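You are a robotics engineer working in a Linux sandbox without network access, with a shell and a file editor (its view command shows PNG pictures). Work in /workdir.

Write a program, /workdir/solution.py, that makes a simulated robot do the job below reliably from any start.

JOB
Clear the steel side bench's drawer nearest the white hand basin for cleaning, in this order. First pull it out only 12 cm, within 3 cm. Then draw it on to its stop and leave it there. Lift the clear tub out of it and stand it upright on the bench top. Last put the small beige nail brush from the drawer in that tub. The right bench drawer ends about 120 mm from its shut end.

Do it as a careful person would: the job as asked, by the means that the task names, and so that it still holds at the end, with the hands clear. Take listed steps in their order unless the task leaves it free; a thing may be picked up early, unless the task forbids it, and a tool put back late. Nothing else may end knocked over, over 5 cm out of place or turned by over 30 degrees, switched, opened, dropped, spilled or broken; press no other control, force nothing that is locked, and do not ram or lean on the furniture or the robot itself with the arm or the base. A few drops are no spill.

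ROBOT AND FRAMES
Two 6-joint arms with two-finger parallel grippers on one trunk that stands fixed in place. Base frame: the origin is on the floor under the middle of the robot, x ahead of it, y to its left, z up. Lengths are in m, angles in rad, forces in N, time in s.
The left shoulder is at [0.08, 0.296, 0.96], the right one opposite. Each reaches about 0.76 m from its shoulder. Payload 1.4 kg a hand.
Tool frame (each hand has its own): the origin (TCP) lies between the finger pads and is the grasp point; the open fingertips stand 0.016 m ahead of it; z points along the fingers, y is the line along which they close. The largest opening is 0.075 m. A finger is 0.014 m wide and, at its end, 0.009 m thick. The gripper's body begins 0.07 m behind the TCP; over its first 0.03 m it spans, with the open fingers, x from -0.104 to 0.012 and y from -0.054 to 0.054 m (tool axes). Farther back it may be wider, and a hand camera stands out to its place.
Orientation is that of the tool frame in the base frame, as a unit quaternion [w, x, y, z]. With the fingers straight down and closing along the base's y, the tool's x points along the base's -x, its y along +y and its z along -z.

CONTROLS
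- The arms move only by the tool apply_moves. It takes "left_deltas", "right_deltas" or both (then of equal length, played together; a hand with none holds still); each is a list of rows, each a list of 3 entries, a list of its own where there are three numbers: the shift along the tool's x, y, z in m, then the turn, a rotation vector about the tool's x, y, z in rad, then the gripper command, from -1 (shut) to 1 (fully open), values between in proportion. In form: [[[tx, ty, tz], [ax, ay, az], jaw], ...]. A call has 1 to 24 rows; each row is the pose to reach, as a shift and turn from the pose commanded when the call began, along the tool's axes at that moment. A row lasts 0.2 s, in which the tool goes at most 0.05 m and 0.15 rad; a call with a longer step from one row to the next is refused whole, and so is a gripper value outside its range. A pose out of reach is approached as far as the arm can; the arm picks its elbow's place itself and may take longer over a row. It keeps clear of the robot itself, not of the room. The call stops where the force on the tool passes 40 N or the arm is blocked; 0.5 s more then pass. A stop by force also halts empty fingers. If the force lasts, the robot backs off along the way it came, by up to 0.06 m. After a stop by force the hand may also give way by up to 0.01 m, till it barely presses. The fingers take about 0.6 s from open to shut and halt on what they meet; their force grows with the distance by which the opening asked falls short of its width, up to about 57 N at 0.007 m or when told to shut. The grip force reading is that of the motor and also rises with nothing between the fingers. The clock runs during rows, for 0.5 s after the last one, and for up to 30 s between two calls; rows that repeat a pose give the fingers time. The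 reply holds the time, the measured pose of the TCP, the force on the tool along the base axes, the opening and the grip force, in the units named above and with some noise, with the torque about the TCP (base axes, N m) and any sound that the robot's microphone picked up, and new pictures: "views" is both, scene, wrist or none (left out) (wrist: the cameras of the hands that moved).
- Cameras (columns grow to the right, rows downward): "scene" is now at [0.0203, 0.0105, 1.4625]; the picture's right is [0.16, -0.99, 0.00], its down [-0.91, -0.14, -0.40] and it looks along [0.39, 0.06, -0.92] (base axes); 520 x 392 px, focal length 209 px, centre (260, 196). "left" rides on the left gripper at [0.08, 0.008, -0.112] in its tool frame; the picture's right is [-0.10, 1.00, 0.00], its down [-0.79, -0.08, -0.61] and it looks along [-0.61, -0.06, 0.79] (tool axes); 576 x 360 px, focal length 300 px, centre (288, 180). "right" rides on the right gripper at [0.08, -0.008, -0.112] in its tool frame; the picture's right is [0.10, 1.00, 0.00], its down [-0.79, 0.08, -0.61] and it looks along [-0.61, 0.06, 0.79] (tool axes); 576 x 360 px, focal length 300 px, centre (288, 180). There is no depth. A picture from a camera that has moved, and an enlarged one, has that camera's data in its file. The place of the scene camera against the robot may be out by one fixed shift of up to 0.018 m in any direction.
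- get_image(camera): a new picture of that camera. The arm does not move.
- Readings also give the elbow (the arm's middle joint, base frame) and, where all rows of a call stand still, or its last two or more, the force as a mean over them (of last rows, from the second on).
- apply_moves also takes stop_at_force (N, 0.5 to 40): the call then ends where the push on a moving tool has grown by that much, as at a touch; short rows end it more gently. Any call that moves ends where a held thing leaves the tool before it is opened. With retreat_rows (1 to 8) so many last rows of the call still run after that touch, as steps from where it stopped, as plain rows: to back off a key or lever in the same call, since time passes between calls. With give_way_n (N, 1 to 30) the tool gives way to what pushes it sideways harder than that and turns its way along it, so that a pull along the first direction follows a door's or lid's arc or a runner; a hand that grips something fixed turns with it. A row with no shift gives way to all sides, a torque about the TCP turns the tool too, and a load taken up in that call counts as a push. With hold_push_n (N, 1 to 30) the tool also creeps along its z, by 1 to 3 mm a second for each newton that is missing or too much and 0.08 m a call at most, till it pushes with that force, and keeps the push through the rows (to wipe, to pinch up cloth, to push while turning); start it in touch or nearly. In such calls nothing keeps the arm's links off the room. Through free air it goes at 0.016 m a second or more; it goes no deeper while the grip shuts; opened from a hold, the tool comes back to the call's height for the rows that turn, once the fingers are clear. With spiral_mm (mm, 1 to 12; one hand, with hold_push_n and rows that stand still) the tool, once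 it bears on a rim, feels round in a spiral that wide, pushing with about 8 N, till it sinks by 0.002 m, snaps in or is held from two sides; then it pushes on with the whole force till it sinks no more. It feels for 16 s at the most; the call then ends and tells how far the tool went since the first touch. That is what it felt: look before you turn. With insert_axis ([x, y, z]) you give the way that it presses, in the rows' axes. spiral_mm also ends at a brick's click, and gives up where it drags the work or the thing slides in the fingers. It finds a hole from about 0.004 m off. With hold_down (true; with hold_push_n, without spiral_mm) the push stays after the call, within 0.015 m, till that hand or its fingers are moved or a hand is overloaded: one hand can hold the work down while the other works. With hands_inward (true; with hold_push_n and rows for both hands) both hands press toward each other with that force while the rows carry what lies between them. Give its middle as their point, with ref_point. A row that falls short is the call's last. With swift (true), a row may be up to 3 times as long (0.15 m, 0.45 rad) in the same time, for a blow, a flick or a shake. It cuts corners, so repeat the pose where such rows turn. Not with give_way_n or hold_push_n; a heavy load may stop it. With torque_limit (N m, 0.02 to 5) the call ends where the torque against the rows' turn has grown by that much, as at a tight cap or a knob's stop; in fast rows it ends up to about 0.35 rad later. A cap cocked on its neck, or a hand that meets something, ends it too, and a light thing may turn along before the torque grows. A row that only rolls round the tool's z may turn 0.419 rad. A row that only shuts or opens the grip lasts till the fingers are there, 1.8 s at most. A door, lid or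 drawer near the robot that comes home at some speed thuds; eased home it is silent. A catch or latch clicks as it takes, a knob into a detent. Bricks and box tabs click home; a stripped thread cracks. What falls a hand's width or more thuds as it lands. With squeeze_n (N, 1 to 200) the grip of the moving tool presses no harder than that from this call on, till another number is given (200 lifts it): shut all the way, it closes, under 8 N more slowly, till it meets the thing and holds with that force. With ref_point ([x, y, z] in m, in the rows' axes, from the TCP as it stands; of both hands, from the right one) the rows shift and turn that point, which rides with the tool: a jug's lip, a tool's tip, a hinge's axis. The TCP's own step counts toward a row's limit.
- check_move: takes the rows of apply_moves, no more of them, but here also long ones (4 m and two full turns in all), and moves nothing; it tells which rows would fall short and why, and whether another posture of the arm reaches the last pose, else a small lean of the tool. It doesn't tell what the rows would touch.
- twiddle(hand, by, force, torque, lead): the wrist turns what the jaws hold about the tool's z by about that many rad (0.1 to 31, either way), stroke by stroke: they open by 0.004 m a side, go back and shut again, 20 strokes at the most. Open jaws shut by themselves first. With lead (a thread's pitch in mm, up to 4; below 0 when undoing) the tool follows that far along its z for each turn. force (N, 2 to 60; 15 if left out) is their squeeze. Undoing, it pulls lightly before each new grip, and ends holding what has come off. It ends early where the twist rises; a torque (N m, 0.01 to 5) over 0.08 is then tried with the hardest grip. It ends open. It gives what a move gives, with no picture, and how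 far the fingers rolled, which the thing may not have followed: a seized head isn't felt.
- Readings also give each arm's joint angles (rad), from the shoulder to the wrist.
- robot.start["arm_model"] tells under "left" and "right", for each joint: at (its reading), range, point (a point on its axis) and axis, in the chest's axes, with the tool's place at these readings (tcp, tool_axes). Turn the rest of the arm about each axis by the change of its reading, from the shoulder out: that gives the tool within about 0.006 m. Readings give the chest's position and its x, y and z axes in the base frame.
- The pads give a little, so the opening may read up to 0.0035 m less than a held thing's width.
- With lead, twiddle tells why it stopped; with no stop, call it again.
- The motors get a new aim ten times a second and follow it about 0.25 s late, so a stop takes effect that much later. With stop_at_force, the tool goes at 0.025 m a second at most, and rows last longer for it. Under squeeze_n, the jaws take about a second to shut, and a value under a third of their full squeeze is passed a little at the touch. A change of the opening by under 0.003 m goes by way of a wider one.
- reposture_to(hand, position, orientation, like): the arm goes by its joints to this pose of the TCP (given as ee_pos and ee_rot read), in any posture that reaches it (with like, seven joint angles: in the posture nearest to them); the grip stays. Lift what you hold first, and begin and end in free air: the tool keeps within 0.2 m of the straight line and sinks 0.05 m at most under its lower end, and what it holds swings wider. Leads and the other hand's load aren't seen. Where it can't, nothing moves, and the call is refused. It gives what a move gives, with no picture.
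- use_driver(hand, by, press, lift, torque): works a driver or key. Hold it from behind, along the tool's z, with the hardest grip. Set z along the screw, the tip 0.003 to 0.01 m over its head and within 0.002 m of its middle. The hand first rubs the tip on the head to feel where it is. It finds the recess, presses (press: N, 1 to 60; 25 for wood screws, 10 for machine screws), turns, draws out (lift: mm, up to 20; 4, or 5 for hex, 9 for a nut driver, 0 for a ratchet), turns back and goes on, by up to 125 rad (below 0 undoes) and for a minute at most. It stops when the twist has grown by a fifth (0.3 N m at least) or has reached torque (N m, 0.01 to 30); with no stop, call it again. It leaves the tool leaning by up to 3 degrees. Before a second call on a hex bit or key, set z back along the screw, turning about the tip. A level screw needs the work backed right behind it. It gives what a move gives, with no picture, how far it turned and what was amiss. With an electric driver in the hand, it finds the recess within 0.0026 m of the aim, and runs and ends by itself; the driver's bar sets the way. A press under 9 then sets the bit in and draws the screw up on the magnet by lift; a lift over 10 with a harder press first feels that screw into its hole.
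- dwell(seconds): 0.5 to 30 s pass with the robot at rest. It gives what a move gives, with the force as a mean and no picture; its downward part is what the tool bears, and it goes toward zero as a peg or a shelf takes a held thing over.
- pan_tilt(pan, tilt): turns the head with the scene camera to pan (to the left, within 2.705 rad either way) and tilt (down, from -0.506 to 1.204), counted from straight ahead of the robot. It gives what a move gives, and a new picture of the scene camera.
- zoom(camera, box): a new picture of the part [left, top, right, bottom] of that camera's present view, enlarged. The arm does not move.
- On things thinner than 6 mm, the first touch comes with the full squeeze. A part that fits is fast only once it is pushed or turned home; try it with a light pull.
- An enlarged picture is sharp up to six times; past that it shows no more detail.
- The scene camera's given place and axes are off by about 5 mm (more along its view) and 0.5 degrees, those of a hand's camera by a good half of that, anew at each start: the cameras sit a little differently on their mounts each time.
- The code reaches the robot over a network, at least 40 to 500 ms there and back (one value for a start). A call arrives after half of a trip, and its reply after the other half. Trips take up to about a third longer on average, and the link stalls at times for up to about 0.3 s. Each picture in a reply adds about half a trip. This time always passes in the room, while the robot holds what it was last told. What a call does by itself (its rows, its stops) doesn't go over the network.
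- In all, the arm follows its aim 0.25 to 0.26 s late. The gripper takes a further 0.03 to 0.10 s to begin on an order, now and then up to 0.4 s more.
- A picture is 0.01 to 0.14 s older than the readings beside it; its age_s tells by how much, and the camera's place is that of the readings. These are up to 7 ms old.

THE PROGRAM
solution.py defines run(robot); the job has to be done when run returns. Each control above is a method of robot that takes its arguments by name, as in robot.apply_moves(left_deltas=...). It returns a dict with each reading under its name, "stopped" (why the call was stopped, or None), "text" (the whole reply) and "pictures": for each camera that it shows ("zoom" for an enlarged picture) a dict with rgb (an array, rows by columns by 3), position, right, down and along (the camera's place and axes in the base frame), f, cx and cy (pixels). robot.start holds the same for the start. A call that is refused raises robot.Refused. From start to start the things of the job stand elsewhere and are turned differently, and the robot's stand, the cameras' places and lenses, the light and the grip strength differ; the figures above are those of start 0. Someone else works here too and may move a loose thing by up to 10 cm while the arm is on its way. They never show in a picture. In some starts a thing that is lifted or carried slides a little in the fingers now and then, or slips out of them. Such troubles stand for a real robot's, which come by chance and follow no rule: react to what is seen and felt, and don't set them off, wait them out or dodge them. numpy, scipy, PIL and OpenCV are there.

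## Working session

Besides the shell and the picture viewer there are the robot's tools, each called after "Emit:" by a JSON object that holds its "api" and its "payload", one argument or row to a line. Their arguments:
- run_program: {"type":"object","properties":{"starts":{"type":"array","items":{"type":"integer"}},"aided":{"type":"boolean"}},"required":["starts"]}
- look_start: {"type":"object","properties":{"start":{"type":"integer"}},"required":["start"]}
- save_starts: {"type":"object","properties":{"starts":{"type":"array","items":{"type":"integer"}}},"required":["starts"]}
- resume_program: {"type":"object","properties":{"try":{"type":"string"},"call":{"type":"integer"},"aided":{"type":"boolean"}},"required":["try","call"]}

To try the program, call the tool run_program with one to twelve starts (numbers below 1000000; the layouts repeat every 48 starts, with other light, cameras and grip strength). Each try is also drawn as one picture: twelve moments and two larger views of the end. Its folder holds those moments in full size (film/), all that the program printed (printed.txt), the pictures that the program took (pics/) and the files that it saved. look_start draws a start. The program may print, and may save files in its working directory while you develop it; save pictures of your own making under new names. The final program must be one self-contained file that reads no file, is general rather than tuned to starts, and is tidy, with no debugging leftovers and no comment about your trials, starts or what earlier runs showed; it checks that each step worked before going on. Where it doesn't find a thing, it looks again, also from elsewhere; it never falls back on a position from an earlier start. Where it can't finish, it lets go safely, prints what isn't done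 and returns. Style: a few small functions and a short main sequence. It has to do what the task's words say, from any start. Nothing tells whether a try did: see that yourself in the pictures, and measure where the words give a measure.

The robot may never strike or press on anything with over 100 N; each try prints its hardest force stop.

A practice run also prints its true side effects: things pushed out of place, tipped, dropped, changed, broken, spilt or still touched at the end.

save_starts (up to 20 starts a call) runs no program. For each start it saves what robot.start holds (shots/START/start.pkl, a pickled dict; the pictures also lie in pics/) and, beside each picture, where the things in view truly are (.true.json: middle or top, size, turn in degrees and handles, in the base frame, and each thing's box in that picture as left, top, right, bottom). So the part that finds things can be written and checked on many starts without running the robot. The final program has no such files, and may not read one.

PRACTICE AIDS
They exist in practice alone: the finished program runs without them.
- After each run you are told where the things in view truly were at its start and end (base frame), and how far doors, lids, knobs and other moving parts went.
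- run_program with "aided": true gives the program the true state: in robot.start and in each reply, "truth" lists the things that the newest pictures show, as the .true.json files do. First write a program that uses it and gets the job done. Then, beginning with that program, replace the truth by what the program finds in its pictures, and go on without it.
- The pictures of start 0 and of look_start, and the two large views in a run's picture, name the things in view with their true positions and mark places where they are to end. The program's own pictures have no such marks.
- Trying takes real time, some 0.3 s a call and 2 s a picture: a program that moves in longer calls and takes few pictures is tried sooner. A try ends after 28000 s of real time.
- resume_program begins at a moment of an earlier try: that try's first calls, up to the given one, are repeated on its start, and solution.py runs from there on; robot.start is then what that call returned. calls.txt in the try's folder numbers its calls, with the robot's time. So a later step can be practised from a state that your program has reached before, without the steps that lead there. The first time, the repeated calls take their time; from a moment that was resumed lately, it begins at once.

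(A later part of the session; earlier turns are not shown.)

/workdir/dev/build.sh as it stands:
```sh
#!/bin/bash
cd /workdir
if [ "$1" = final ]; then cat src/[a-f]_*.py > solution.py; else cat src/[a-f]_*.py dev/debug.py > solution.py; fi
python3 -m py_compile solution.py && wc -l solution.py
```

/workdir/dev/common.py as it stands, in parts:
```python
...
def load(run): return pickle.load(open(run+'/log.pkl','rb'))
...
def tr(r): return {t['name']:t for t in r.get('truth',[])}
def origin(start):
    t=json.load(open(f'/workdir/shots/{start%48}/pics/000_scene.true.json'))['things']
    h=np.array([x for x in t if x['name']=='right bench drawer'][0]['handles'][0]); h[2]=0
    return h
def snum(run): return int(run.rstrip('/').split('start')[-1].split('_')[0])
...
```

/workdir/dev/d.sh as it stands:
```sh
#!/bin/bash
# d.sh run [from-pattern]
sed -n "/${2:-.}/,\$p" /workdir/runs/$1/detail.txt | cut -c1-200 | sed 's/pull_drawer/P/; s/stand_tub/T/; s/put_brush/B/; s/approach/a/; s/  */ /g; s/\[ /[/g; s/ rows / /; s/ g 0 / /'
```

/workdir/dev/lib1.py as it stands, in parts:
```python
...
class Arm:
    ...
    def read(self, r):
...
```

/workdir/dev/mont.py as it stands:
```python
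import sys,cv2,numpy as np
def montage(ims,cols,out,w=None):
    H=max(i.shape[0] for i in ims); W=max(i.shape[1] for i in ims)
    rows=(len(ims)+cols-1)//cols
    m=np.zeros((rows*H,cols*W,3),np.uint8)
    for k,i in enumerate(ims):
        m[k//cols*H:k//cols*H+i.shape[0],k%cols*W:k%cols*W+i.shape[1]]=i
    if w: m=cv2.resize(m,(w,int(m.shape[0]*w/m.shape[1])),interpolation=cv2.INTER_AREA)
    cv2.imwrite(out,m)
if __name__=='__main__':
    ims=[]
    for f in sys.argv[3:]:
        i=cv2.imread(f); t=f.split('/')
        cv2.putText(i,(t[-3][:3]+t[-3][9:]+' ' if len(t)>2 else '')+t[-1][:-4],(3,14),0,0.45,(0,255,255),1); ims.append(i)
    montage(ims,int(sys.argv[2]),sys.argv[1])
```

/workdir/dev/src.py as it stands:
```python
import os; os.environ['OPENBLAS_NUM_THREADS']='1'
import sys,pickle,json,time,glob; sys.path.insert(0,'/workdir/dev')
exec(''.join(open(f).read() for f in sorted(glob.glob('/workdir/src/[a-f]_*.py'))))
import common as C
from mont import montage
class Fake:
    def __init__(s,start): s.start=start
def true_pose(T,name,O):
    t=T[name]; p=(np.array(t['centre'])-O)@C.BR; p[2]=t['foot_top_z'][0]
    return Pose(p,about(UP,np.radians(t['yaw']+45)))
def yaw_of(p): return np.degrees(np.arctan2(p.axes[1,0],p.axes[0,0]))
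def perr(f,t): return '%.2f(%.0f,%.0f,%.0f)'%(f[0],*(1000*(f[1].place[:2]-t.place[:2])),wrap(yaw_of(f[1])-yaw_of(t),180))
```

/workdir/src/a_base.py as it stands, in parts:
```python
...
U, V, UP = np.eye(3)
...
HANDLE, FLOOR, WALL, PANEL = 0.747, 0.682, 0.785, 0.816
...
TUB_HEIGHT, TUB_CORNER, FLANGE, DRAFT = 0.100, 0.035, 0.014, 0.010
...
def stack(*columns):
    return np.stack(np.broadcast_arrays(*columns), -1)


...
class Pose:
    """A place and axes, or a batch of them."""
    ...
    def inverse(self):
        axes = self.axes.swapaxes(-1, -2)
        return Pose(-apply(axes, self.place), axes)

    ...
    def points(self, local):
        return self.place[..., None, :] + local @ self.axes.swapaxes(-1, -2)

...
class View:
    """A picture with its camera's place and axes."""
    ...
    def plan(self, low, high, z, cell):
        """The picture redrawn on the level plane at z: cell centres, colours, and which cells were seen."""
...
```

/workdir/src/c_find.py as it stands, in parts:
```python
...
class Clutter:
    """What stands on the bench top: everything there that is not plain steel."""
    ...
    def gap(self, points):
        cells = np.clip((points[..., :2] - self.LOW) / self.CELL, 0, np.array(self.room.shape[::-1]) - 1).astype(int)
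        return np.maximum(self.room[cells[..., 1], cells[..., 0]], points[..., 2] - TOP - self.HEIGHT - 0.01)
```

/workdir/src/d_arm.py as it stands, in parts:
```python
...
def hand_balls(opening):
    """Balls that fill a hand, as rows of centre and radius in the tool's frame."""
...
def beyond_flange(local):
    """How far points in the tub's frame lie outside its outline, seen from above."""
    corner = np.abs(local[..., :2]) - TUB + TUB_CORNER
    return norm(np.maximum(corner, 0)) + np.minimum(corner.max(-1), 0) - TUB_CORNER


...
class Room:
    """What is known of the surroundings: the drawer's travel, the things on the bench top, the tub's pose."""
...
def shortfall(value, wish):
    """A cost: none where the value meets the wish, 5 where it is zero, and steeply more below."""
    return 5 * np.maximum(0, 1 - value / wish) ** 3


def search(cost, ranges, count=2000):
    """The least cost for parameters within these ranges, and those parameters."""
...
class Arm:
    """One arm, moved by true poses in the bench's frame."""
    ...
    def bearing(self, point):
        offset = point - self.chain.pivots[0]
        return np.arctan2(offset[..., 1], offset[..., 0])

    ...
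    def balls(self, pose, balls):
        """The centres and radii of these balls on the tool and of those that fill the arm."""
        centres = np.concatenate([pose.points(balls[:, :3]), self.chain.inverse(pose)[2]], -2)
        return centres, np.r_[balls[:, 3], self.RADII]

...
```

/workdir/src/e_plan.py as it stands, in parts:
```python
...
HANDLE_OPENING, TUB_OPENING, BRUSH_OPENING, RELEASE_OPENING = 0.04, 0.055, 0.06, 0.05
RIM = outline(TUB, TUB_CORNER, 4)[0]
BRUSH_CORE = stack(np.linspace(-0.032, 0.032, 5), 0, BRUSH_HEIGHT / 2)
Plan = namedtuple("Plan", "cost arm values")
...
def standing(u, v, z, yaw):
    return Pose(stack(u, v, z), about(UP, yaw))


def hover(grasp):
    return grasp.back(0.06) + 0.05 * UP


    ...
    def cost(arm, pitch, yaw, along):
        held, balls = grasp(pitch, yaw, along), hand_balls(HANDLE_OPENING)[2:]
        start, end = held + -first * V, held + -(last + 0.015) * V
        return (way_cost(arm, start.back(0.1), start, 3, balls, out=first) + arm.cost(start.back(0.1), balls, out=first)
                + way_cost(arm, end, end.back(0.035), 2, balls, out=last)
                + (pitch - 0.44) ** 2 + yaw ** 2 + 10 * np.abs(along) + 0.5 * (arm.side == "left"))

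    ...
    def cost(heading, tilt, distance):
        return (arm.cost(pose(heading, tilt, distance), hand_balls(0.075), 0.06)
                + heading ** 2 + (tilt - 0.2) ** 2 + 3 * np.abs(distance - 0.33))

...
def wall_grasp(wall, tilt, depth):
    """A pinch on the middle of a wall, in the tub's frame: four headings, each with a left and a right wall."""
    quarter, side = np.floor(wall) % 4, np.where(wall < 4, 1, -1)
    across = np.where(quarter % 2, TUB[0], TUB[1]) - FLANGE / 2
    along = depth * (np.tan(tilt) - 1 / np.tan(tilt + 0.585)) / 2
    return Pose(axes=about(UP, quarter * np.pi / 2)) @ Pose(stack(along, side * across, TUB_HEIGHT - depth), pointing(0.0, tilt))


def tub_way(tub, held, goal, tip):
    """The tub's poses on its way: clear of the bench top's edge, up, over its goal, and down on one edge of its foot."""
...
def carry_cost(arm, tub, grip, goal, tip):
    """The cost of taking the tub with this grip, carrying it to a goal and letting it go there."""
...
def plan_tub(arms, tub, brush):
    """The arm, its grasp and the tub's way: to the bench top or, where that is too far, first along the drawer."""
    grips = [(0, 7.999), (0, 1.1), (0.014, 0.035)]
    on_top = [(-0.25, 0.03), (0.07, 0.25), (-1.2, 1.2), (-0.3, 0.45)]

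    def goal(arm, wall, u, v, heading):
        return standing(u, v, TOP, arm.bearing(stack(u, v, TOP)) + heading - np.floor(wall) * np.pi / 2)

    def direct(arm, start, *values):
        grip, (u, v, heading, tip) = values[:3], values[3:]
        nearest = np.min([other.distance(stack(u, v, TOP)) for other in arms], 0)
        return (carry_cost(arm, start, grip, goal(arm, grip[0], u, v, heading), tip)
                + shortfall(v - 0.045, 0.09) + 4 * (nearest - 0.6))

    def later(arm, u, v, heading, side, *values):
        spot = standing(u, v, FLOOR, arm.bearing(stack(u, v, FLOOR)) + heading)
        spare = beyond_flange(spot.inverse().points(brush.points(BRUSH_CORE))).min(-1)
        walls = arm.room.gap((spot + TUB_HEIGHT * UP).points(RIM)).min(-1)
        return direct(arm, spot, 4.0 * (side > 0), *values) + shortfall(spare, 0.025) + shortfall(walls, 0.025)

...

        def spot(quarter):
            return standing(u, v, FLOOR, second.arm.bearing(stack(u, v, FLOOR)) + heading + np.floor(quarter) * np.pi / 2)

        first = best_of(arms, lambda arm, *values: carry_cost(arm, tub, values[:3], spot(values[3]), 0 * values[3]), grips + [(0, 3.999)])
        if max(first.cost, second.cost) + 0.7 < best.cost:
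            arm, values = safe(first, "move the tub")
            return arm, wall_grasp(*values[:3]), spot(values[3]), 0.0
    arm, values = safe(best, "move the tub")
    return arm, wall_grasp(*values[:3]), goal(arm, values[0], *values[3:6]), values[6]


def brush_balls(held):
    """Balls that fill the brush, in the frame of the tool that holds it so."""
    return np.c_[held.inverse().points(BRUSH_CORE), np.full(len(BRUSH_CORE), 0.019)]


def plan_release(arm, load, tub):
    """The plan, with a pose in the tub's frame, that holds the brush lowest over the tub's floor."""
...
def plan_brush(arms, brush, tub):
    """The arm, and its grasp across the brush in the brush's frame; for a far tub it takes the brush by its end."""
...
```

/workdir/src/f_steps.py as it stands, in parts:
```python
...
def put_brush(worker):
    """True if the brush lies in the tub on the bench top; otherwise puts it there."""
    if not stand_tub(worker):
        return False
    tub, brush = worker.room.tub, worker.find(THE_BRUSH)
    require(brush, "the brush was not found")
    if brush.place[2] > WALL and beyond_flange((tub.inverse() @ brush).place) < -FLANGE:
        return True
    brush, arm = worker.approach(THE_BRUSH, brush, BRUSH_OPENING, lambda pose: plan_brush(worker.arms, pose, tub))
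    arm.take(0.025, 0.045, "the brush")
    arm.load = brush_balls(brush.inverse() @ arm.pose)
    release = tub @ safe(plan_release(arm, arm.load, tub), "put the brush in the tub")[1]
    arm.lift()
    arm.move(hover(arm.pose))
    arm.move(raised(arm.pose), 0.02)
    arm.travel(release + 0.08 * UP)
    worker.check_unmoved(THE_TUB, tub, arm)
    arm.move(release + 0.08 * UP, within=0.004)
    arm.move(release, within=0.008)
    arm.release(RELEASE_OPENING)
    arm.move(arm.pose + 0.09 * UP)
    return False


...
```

```bash
cd /workdir; python3 - <<'E'
import re
p='src/e_plan.py'; s=open(p).read()
old=s[s.index("    def later(arm, u, v, heading, side"):s.index("    arm, values = safe(best, \"move the tub\")")]
new='''    def spot(arm, u, v, heading):
        return standing(u, v, FLOOR, arm.bearing(stack(u, v, FLOOR)) + heading)

    def later(arm, u, v, heading, side, *values):
        stage = spot(arm, u, v, heading)
        spare = beyond_flange(stage.inverse().points(brush.points(BRUSH_CORE))).min(-1)
        walls = arm.room.gap((stage + TUB_HEIGHT * UP).points(RIM)).min(-1)
        return direct(arm, stage, 4.0 * (side > 0), *values) + shortfall(spare, 0.025) + shortfall(walls, 0.025)

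    def staged(arm, u, v, heading, quarter, *grip):
        stage = spot(second.arm, u, v, heading + np.floor(quarter) * np.pi / 2)
        return np.hypot(carry_cost(arm, tub, grip, stage, 0 * u), later(second.arm, u, v, heading, *second.values[3:]))

    best = best_of(arms, lambda arm, *values: direct(arm, tub, *values), grips + on_top, 3000)
    if best.cost > 2 and brush and tub.place[2] < WALL:
        second = best_of(arms, later, in_drawer + [(-1, 1)] + grips[1:] + on_top, 3000)
        first = best_of(arms, staged, in_drawer + [(0, 3.999)] + grips, 4000)
        if first.cost + 0.7 < best.cost:
            arm, (u, v, heading, quarter, *grip) = safe(first, "move the tub")
            return arm, wall_grasp(*grip), spot(second.arm, u, v, heading + np.floor(quarter) * np.pi / 2), 0.0
'''
s=s.replace(old,new)
s=s.replace("""    on_top = [(-0.25, 0.03), (0.07, 0.25), (-1.2, 1.2), (-0.3, 0.45)]
""","""    on_top = [(-0.25, 0.03), (0.07, 0.25), (-1.2, 1.2), (-0.3, 0.45)]
    in_drawer = [(-0.09, 0.09), (-0.22, -0.07), (-1, 1)]
""")
open(p,'w').write(s)
E
cat > dev/t5.py <<'E'
exec(open('/workdir/dev/src.py').read())
_best=best_of
def best_of(arms,cost,ranges,count=2000):
    t=time.time(); found=[(*search(lambda *v:cost(arm,*v),ranges,count),arm) for arm in arms]
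    least,values,arm=min(found,key=lambda e:e[0])
    print('   ',sys._getframe(1).f_code.co_name[5:],arm.side[0],np.round([f[0] for f in found],1),np.round(values,3).tolist(),'%.0fs'%(time.time()-t))
    return Plan(least,arm,values)
def safe(plan,what): return plan.arm,plan.values
def margins(arm,pose,balls,**ch):
    joints,spare,_=arm.chain.inverse(pose); play=np.minimum(joints-arm.chain.limits[:,0],arm.chain.limits[:,1]-joints)
    c,r=arm.balls(pose,balls); g=arm.room.gap(c,**ch)-r
    return 'gap %.0f(b%d) spare %.0f play %.2f(j%d)'%(1000*g.min(),g.argmin(),1000*spare,play.min(),play.argmin())
def show_tub(arm,tub,held,goal,tip):
    free,high,over,down=tub_way(tub,held,goal,tip); o=hand_balls(TUB_OPENING)
    print('       pick',margins(arm,tub@held,o,tub=tub),'| high',margins(arm,high@held,o),'| down',margins(arm,down@held,o,tub=goal),'| up',margins(arm,hover(down@held),o,tub=goal),'| rim %.0f'%(1000*arm.room.gap((goal+0.1*UP).points(RIM)).min()))
def logged(r):
    v=View(list(r['pictures'].values())[0]); v.place,v.axes,v.seen=r['view']; return v
def setup(run):
    s=C.snum(run); L=C.load(run); O=C.origin(s); bench=Pose(*L[-1][1]['bench'])
    room=Room(bench); robot=Fake(L[0][1]); arms=[Arm(robot,x,room) for x in ('left','right')]; room.out=0.36
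    T=[C.tr(r) for n,r in L if 'nail brush' in C.tr(r) and 'clear tub' in C.tr(r) and C.tr(r)['right bench drawer']['now']>0.35][0]
    tub=true_pose(T,'clear tub',O); brush=true_pose(T,'nail brush',O)
    room.clutter=Clutter(logged([r for n,r in L if 'view' in r and n.startswith('stand_tub.overview')][0]))
    print(s,np.round((-O@C.BR)[:2],2),tub.place[:2],round(yaw_of(tub)),brush.place[:2],round(yaw_of(brush)))
    return room,arms,tub,brush
if __name__=='__main__':
  for run in sys.argv[1:]:
    room,arms,tub,brush=setup('runs/'+run)
    for _ in range(4):
        arm,held,goal,tip=plan_tub(arms,tub,brush); show_tub(arm,tub,held,goal,tip); tub=goal
        if tub.place[2]>WALL: break
    room.tub=goal
    arm,held=plan_brush(arms,brush,goal); print('       ',margins(arm,brush@held,hand_balls(BRUSH_OPENING))); load=brush_balls(held)
    rel=plan_release(arm,load,goal).values; print('       ',margins(arm,goal@rel,hand_balls(RELEASE_OPENING)),'brush z',np.round(rel.points(load[:,:3])[[0,-1],2],3))
E
time python3 dev/t5.py 016_start44 016_start44 016_start19
```

```text
44 [-0.66 -0.45] [ 0.046 -0.175] -160 [-0.134 -0.153] 141
    tub r [3746.8   22.3] [2.94, 1.1, 0.014, -0.047, 0.08, 0.264, 0.429] 7s
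    tub r [128.2   6.5] [0.022, -0.164, -0.869, 0.863, 0.867, 0.02, -0.091, 0.07, -0.442, 0.45] 7s
    tub r [3038.8    8.3] [-0.022, -0.091, -0.618, 3.498, 2.929, 1.1, 0.021] 18s
       pick gap 6(b32) spare 14 play 0.63(j1) | high gap 57(b33) spare 16 play 0.68(j1) | down gap 6(b32) spare 51 play 0.66(j4) | up gap 6(b33) spare 71 play 0.60(j4) | rim 26
    tub r [1285.5    6.5] [2.2, 0.996, 0.014, -0.046, 0.07, 0.308, 0.448] 7s
    tub r [141.1   6.7] [0.033, -0.122, 0.413, -0.027, 1.014, 0.014, -0.049, 0.071, 0.418, 0.45] 8s
    tub r [965.5   6.8] [-0.003, -0.099, 0.693, 2.886, 5.477, 0.789, 0.023] 16s
       pick gap 9(b32) spare 45 play 0.73(j4) | high gap 101(b39) spare 12 play 0.63(j3) | down gap 12(b18) spare 21 play 0.78(j2) | up gap 64(b0) spare 63 play 1.20(j2) | rim 34
    brush l [16.1] [0.75, 0.262, 0.807, 0.422, -0.032, 0.028] 1s
    brush r [0.2] [1.0, -0.028, -0.171, 0.208, 0.025, 0.022] 1s
    release l [5.3] [2.389, 1.5, -0.587, 0.027, -0.034, 0.06] 1s
    release r [1.6] [2.828, 1.5, -0.001, 0.037, -0.028, 0.091] 1s
        gap 16(b0) spare 50 play 0.47(j5)
    release r [1.6] [2.858, 1.5, -0.002, 0.036, -0.029, 0.091] 1s
        gap 15(b5) spare 38 play 0.98(j2) brush z [0.123 0.059]
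44 [-0.66 -0.45] [ 0.046 -0.175] -160 [-0.134 -0.153] 141
    tub r [3752.9   23.7] [6.293, 0.795, 0.015, -0.114, 0.07, -0.494, 0.42] 6s
    tub r [136.6   5.2] [0.002, -0.093, -0.59, 0.293, 0.96, 0.014, -0.072, 0.073, -0.307, 0.45] 6s
    tub r [3038.2    6.8] [0.028, -0.132, -0.333, 2.289, 2.485, 1.1, 0.014] 15s
       pick gap 6(b32) spare 21 play 0.69(j1) | high gap 50(b33) spare 22 play 0.74(j1) | down gap 6(b32) spare 18 play 0.67(j1) | up gap 14(b33) spare 63 play 1.04(j4) | rim 46
    tub r [2726.9    5.3] [6.353, 0.967, 0.014, -0.071, 0.072, -0.378, 0.45] 7s
    tub r [124.8   5.2] [0.027, -0.165, -0.618, 0.101, 0.926, 0.014, -0.078, 0.071, -0.476, 0.45] 6s
    tub r [2129.7    5.2] [0.019, -0.136, -0.631, 2.868, 6.891, 0.745, 0.024] 12s
       pick gap 10(b32) spare 61 play 0.93(j1) | high gap 106(b39) spare 18 play 0.73(j2) | down gap 14(b19) spare 28 play 0.86(j2) | up gap 65(b1) spare 65 play 1.12(j4) | rim 31
    brush l [16.1] [0.948, 0.261, 0.834, 0.356, -0.032, 0.032] 1s
    brush r [0.2] [0.692, -0.029, -0.17, 0.208, 0.023, 0.022] 2s
    release l [3.7] [-3.129, 1.5, -0.282, 0.021, -0.035, 0.108] 1s
    release r [1.6] [-2.807, 1.489, 0.027, 0.034, 0.019, 0.092] 1s
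        gap 16(b0) spare 50 play 0.46(j5)
    release r [1.6] [-2.81, 1.468, 0.022, 0.035, 0.02, 0.091] 1s
        gap 15(b4) spare 39 play 0.99(j2) brush z [0.123 0.059]
19 [-0.56 -0.45] [ 0.057 -0.038] -168 [-0.12  -0.246] -138
    tub r [1126.6    2.5] [3.036, 0.936, 0.015, -0.104, 0.095, 0.403, 0.371] 7s
    tub r [8.8 2.7] [0.049, -0.112, -0.345, 0.809, 0.89, 0.015, -0.1, 0.103, -0.375, 0.449] 9s
    tub r [829.5   2.8] [-0.003, -0.096, -0.941, 2.463, 3.476, 0.92, 0.016] 17s
       pick gap 16(b32) spare 22 play 0.76(j1) | high gap 121(b39) spare 23 play 0.79(j3) | down gap 15(b10) spare 31 play 0.90(j2) | up gap 53(b1) spare 61 play 1.12(j4) | rim 40
    brush l [8.] [0.233, -0.3, 0.582, -0.148, 0.008, 0.031] 2s
    brush r [1.] [0.149, -0.23, 0.07, 0.063, 0.033, 0.029] 2s
    release l [1.5] [-2.569, 1.196, -0.039, 0.018, 0.008, 0.087] 1s
    release r [1.3] [-1.821, 1.443, 0.009, 0.019, 0.02, 0.078] 1s
        gap 14(b33) spare 65 play 0.83(j3)
    release r [1.3] [-1.929, 1.444, 0.039, 0.026, 0.02, 0.08] 2s
        gap 17(b10) spare 42 play 1.02(j2) brush z [0.11  0.049]
real	2m50.279s
user	2m42.034s
sys	0m7.354s
```

```bash
cd /workdir; python3 - <<'E'
p='src/f_steps.py'; s=open(p).read()
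s=s.replace("beyond_flange((tub.inverse() @ brush).place) < -FLANGE:","beyond_flange((tub.inverse() @ brush).place) < 0.005:")
open(p,'w').write(s)
E
(python3 dev/t5.py 016_start0 &  python3 dev/t5.py 016_start3 > /tmp/o3; wait; cat /tmp/o3); dev/d.sh 016_start0 'find clear' | grep -v ' reg ' | cut -c1-170 | head -90
```

```text
0 [-0.46 -0.45] [ 0.074 -0.199] 3 [-0.122 -0.18 ] 145
    tub r [9.6 3.1] [0.17, 1.1, 0.014, -0.107, 0.106, 0.375, 0.202] 6s
    tub l [1.1 1.7] [0.02, -0.162, -0.673, 0.453, 0.903, 0.014, -0.098, 0.12, -0.147, 0.08] 7s
    tub r [3.3 1.1] [-0.01, -0.103, 0.03, 1.827, 0.36, 0.65, 0.031] 19s
       pick gap 17(b32) spare 25 play 0.80(j3) | high gap 81(b8) spare 24 play 0.75(j3) | down gap 17(b32) spare 115 play 1.18(j1) | up gap 56(b33) spare 131 play 1.25(j4) | rim 43
    tub l [0.9 1.6] [7.815, 0.901, 0.02, -0.094, 0.118, -0.191, 0.074] 7s
       pick gap 13(b32) spare 66 play 0.95(j1) | high gap 111(b39) spare 20 play 0.76(j2) | down gap 18(b32) spare 78 play 1.32(j2) | up gap 30(b33) spare 84 play 1.18(j3) | rim 51
    brush l [0.9] [0.819, -0.089, 0.107, 0.222, 0.014, 0.031] 2s
    brush r [0.] [0.705, 0.004, -0.056, -0.02, 0.025, 0.022] 2s
    release l [0.9] [-1.165, 0.922, -0.083, -0.006, 0.002, 0.067] 2s
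    release r [1.4] [-0.237, 1.409, -0.01, -0.032, 0.016, 0.086] 1s
        gap 19(b33) spare 113 play 0.20(j5)
    release r [1.4] [-0.448, 1.395, -0.004, -0.029, 0.016, 0.086] 1s
        gap 17(b5) spare 44 play 1.04(j2) brush z [0.117 0.054]
3 [-0.41 -0.5 ] [ 0.051 -0.02 ] 162 [-0.129 -0.223] -160
    tub l [1.5 4.9] [6.54, 0.944, 0.014, -0.075, 0.138, 0.172, 0.156] 6s
       pick gap 12(b32) spare 41 play 0.86(j1) | high gap 113(b39) spare 20 play 0.76(j2) | down gap 22(b32) spare 50 play 1.09(j2) | up gap 73(b1) spare 64 play 1.19(j4) | rim 51
    brush l [0.7] [0.532, 0.055, 0.133, -0.129, 0.022, 0.032] 2s
    brush r [0.1] [0.833, -0.022, -0.055, 0.124, 0.024, 0.022] 2s
    release l [0.8] [3.045, 0.974, -0.089, 0.013, 0.01, 0.059] 2s
    release r [6.4] [-2.298, 1.5, -0.582, 0.04, 0.032, 0.063] 1s
        gap 15(b32) spare 58 play 0.87(j3)
    release l [0.8] [3.031, 0.964, -0.216, 0.013, 0.02, 0.058] 1s
        gap 16(b19) spare 53 play 1.12(j2) brush z [0.081 0.035]
 84 find clear tub head 0.682 0.66 [0.071 -0.207 0.682] 3 err [-3. 0. 1.] 0 tilt 0
 84 find clear tub head 0.86 0.23 [0.276 -0.034 0.86 ] 30 err [202. 173. 179.] 27 tilt 0
 84 find nail brush head 0.682 0.58 [-0.123 -0.191 0.682] 141 err [-1. -2. 1.] -4 tilt 0
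 84 find nail brush head 0.86 0.20 [0.214 0.44 0.86 ] 156 err [336. 629. 179.] 11 tilt 0
 84 search plan_tub 7.5 [0.342, 1.1, 0.014, -0.067, 0.131, 0.584, 0.094]
 84 search plan_tub 3.3 [0.237, 1.1, 0.014, -0.11, 0.099, 0.444, 0.205]
 84 search plan_tub 1.0 [0.017, -0.154, -0.356, 0.511, 0.875, 0.017, -0.089, 0.118, -0.145, 0.052]
 84 search plan_tub 1.8 [0.025, -0.158, -0.478, -0.293, 0.8, 0.02, -0.112, 0.105, 0.359, 0.434]
 84 search plan_tub 2.5 [0.215, 0.972, 0.014, 0.035]
 84 search plan_tub 0.4 [1.99, 0.18, 0.029, 0.172]
 84 search plan_survey 0.0 [0.022, 0.222, 0.33]
 117 #44 T.a.survey.travel r 13 f [-1 -2 -1] w 0.0747 at [0.028 -0.276 0.93 ] lag [0 -2 -3] 1 
 117 find clear tub hand 0.682 0.64 [0.071 -0.209 0.682] 3 err [-3. -2. 1.] 0 tilt 0
 121 #46 T.a.travel r 9 f [1 2 2] w 0.0545 at [-0.007 -0.236 0.869] lag [-2 0 -6] 1 
 121 find clear tub hand 0.682 0.53 [0.073 -0.213 0.682] 3 err [-1. -6. 1.] 0 tilt 0
 121 find clear tub head 0.682 0.49 [0.073 -0.207 0.682] 3 err [-1. 0. 1.] 0 tilt 0
 125 #49 T.a.move r 1 f [1 0 2] w 0.0545 at [-0.008 -0.238 0.863] lag [-2 2 -6] 1 
 129 #50 T.a.move r 14 f [-1 -3 2] w 0.0545 at [-0.009 -0.225 0.752] lag [-2 1 -5] 0 
 131 #51 T.take r 5 f [0 -2 2] w 0.0164 g 57 at [-0.004 -0.221 0.755] lag [-7 -2 -8] 2 | in hand [-8 -79 26] foot 0.680 tilt 2
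 133 #52 T.lift r 6 f [0 0 -6] w 0.0165 g 56 at [-0.018 -0.236 0.771] lag [7 13 20] 4 | in hand [-7 -76 28] foot 0.677 tilt 7
 134 #53 T.move r 3 f [-1 -1 -3] w 0.0165 g 57 at [-0.007 -0.218 0.773] lag [10 13 15] 4 | in hand [-7 -76 28] foot 0.691 tilt 4
 135 #54 T.move r 1 f [0 -1 -4] w 0.0165 g 57 at [-0.004 -0.219 0.774] lag [10 13 16] 4 | in hand [-6 -76 28] foot 0.696 tilt 3
 137 #55 T.move r 8 f [-3 -15 -2] w 0.0165 g 57 at [-0.054 -0.133 0.782] lag [6 5 8] 3 | in hand [-7 -78 26] foot 0.709 tilt 2
 138 #56 T.move r 1 f [0 0 -4] w 0.0165 g 57 at [-0.058 -0.145 0.766] lag [5 10 17] 3 | in hand [-7 -77 27] foot 0.689 tilt 2
 140 #57 T.settle r 5 f [-1 -6 0] w 0.0165 g 57 at [-0.06 -0.142 0.756] lag [2 1 -2] 1 | in hand [-9 -77 26] foot 0.680 tilt 3
 141 #58 T.release r 1 f [0 5 1] w 0.0165 g 57 at [-0.06 -0.142 0.756] lag [0 0 0] 0 | in hand [-8 -77 26] foot 0.680 tilt 3
 143 #59 T.release r 5 f [-2 -5 0] w 0.0544 at [-0.06 -0.142 0.758] lag [0 0 -2] 0 
 146 #60 T.move r 14 f [0 0 -2] w 0.0544 at [-0.064 -0.154 0.856] lag [0 3 9] 1 
 152 #61 T.find.rest.rest.travel r 22 f [3 2 3] w 0.0544 at [0.123 -0.529 1.084] lag [0 -3 1] 1 
 152 find clear tub head 0.682 0.67 [0.015 -0.151 0.682] 162 err [-2. 0. 1.] -2 tilt 0
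 152 find clear tub head 0.86 0.23 [0.276 -0.034 0.86 ] 30 err [259. 117. 179.] 46 tilt 0
 152 find nail brush head 0.682 0.58 [-0.123 -0.191 0.682] 141 err [-1. -2. 1.] -4 tilt 0
 152 find nail brush head 0.86 0.22 [0.218 0.446 0.86 ] 147 err [340. 635. 179.] 2 tilt 0
 152 search plan_tub 1.1 [6.511, 0.855, 0.019, -0.092, 0.117, 0.046, 0.11]
 152 search plan_tub 1.7 [3.568, 0.773, 0.02, -0.1, 0.103, 0.401, 0.393]
 152 search plan_survey 0.0 [0.05, 0.367, 0.33]
 173 #67 T.a.survey.travel l 21 f [-10 -1 -2] w 0.0751 at [-0.094 -0.164 0.917] lag [-2 -1 -4] 1 
 173 find clear tub hand 0.682 0.58 [0.017 -0.151 0.682] 162 err [0. 0. 1.] -2 tilt 0
 178 #69 T.a.travel l 11 f [0 1 1] w 0.0554 at [-0.04 -0.207 0.85 ] lag [0 -3 3] 1 
 178 find clear tub hand 0.682 0.44 [0.013 -0.145 0.682] 162 err [-4. 6. 1.] -2 tilt 0
 178 find clear tub head 0.682 0.21 [0.009 -0.153 0.682] 168 err [-8. -2. 1.] 4 tilt 0
 183 #72 T.a.move l 2 f [3 1 -1] w 0.0554 at [-0.041 -0.211 0.847] lag [1 -3 9] 1 
 184 #73 T.a.move l 1 f [2 0 -4] w 0.0554 at [-0.04 -0.21 0.85] lag [1 -3 11] 1 
 187 #74 T.a.move l 13 f [-5 1 2] w 0.0554 at [0.003 -0.226 0.778] lag [2 -2 -3] 0 
 188 #75 T.a.move l 2 f [-6 1 2] w 0.0554 at [0.006 -0.225 0.765] lag [-1 -1 -5] 1 
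 190 #76 T.take l 5 f [-2 0 1] w 0.0167 g 57 at [0.008 -0.222 0.767] lag [-3 -4 -7] 1 | in hand [33 69 17] foot 0.681 tilt 1
 192 #77 T.lift l 6 f [4 1 -5] w 0.0166 g 57 at [-0.005 -0.223 0.777] lag [9 -3 27] 3 | in hand [37 68 19] foot 0.677 tilt 5
 193 #78 T.move l 3 f [0 0 -2] w 0.0166 g 57 at [-0.001 -0.224 0.78 ] lag [18 -1 28] 6 | in hand [37 66 18] foot 0.681 tilt 4
 197 #79 T.move l 16 f [-5 0 -6] w 0.0166 g 57 at [0.018 -0.223 0.993] lag [9 -1 24] 6 | in hand [35 61 20] foot 0.899 tilt 3
 202 #80 T.move l 22 f [-6 -3 -6] w 0.0165 g 57 at [-0.046 0.049 0.997] lag [6 11 25] 5 | in hand [30 63 19] foot 0.906 tilt 7
 203 #81 T.move l 1 f [0 0 -2] w 0.0165 g 57 at [-0.05 0.065 0.997] lag [7 7 25] 5 | in hand [30 65 19] foot 0.901 tilt 7
 206 #82 T.settle l 11 f [7 1 4] w 0.0167 g 58 at [-0.053 0.061 0.95 ] lag [4 1 3] 2 | in hand [29 66 19] foot 0.857 tilt 6
 207 #83 T.release l 1 f [0 0 0] w 0.0167 g 57 at [-0.053 0.06 0.949] lag [0 0 0] 0 | in hand [29 66 19] foot 0.857 tilt 6
 209 #84 T.release l 5 f [1 0 0] w 0.0547 at [-0.054 0.06 0.949] lag [0 0 0] 0 
 212 #85 T.move l 13 f [4 2 -1] w 0.0547 at [-0.09 0.035 1.026] lag [-3 -3 9] 0 
 217 #86 T.find.rest.rest.travel l 16 f [3 2 4] w 0.0547 at [-0.519 0.113 1.087] lag [-3 1 -2] 0 
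 217 find clear tub head 0.682 0.17 [0.043 -0.029 0.682] 0 err [137. -144. -178.] -34 tilt 0
 217 find clear tub head 0.86 0.61 [-0.096 0.11 0.86 ] 36 err [-2. -5. 0.] 2 tilt 0
 217 find clear tub head 0.682 0.18 [0.041 -0.029 0.682] 0 err [135. -144. -178.] -34 tilt 0
 217 find clear tub head 0.86 0.61 [-0.096 0.11 0.86 ] 36 err [-2. -5. 0.] 2 tilt 0
 217 find nail brush head 0.682 0.58 [-0.123 -0.191 0.682] 141 err [-1. -2. 1.] -4 tilt 0
 217 find nail brush head 0.86 0.20 [0.288 0.432 0.86 ] 174 err [410. 621. 179.] 29 tilt 0
 217 search plan_brush 1.0 [0.797, -0.019, 0.161, 0.152, 0.012, 0.031]
 217 search plan_brush 0.1 [0.374, 0.058, -0.032, -0.061, 0.015, 0.022]
 217 search plan_release 0.9 [0.337, 0.904, -0.058, -0.011, 0.007, 0.066]
 217 search plan_release 1.6 [0.814, 1.348, 0.008, -0.024, -0.014, 0.093]
 217 search plan_survey 0.0 [0.023, 0.207, 0.33]
 239 #93 B.a.survey.travel r 16 f [0 -7 -2] w 0.0748 at [-0.133 -0.271 0.93 ] lag [0 2 -2] 1 
 239 find nail brush hand 0.682 0.70 [-0.123 -0.193 0.682] 141 err [-1. -4. 1.] -4 tilt 0
 246 #95 B.a.travel r 24 f [-2 -5 1] w 0.0601 at [-0.108 -0.199 0.818] lag [0 -1 -3] 1 
 246 find nail brush hand 0.682 0.62 [-0.123 -0.189 0.682] 144 err [-1. -0. 1.] -1 tilt 0
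 246 find nail brush head 0.682 0.46 [-0.125 -0.191 0.682] 138 err [-3. -2. 1.] -7 tilt 0
 250 #98 B.a.move r 1 f [-3 -9 1] w 0.0601 at [-0.108 -0.202 0.814] lag [1 1 -2] 1 
 253 #99 B.a.move r 14 f [-1 -2 2] w 0.0601 at [-0.11 -0.202 0.707] lag [0 1 -4] 0 
 255 #100 B.take r 5 f [0 1 2] w 0.0350 g 57 at [-0.11 -0.201 0.707] lag [-1 0 -4] 0 | in hand [18 5 9] foot 0.681 tilt 0
 255 search plan_release 1.6 [0.813, 1.372, -0.001, -0.02, -0.01, 0.094]
 258 #101 B.lift r 2 f [2 4 -3] w 0.0350 g 57 at [-0.112 -0.206 0.708] lag [1 4 9] 1 | in hand [18 6 9] foot 0.681 tilt 1
 261 #102 B.move r 14 f [-1 1 -3] w 0.0349 g 56 at [-0.108 -0.203 0.817] lag [2 5 10] 1 | in hand [18 1 9] foot 0.790 tilt 2
 264 #103 B.move r 9 f [-1 -2 -3] w 0.0349 g 56 at [-0.106 -0.199 0.931] lag [0 1 8] 1 | in hand [17 -5 9] foot 0.905 tilt 2
 272 #105 B.travel r 6 f [0 -16 -4] w 0.0349 g 56 at [-0.107 0.079 1.044] lag [-1 5 6] 2 | in hand [11 2 11] foot 0.981 tilt 78
 272 find clear tub hand 0.86 0.16 [-0.298 0.232 0.86 ] 15 err [-204. 117. 0.] -19 tilt 0
 272 find clear tub head 0.86 0.52 [-0.094 0.11 0.86 ] 36 err [0. -5. 0.] 2 tilt 0
 277 #108 B.move r 2 f [0 4 1] w 0.0349 g 56 at [-0.108 0.086 1.055] lag [-1 4 1] 1 | in hand [11 1 11] foot 0.992 tilt 80
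 278 #109 B.move r 1 f [-2 -12 -3] w 0.0349 g 56 at [-0.108 0.086 1.047] lag [-1 2 4] 1 | in hand [10 2 12] foot 0.985 tilt 80
 281 #110 B.move r 10 f [0 -4 1] w 0.0349 g 56 at [-0.109 0.085 0.977] lag [1 2 -3] 1 | in hand [10 0 14] foot 0.915 tilt 80
 282 #111 B.release r 1 f [1 8 0] w 0.0349 g 56 at [-0.109 0.085 0.976] lag [0 0 1] 0 | in hand [10 1 15] foot 0.913 tilt 80
 284 #112 B.release r 5 f [1 0 0] w 0.0499 at [-0.109 0.084 0.974] lag [0 1 4] 1 
 287 #113 B.move r 12 f [-1 -5 -2] w 0.0499 at [-0.109 0.085 1.059] lag [-1 0 8] 0 
 295 #115 B.T.find.rest.rest.travel r 6 f [3 2 2] w 0.0499 at [0.126 -0.529 1.088] lag [-3 -2 -3] 1 
 295 find clear tub head 0.682 0.18 [0.041 -0.029 0.682] 0 err [136. -145. -178.] -34 tilt 0
```

```bash
cd /workdir; dev/build.sh; cat > dev/s.sh <<'E'
#!/bin/bash
# s.sh RUNNUMBER : one-line summaries
for d in /workdir/runs/$1_start*; do echo "== ${d##*/} T=$(grep -c 'stand_tub.take' $d/detail.txt) B=$(grep -c 'put_brush.take' $d/detail.txt) P=$(grep -c 'pull_drawer.take' $d/detail.txt) t=$(tail -1 $d/detail.txt | cut -c1-5)"; grep -E 'TEXT' $d/detail.txt | cut -c1-160 | head -6; cat $d/printed.txt | cut -c1-160; done
E
chmod +x dev/s.sh; dev/s.sh 016
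```

```text
1230 solution.py
== 016_start0 T=2 B=1 P=2 t=  295
Done.
END out 0.36 tub [-0.095  0.116  0.86 ] 0 brush [0.004 0.026 0.004]
== 016_start19 T=1 B=1 P=2 t=  242
Done.
END out 0.36 tub [-0.091  0.098  0.86 ] 0 brush [-0.001 -0.05   0.004]
== 016_start3 T=1 B=1 P=2 t=  213
Done.
END out 0.36 tub [-0.101  0.117  0.86 ] 0 brush [-0.008 -0.006  0.004]
== 016_start44 T=3 B=1 P=2 t=  522
Trouble while trying to stand the tub on the bench top: there is no safe way to move the tub
Trouble while trying to stand the tub on the bench top: there is no safe way to move the tub
Trouble while trying to stand the tub on the bench top: there is no safe way to move the tub
Trouble while trying to stand the tub on the bench top: there is no safe way to move the tub
Done.
END out 0.3599 tub [-0.057  0.067  0.86 ] 0 brush [ 0.009 -0.046 -0.003]
```

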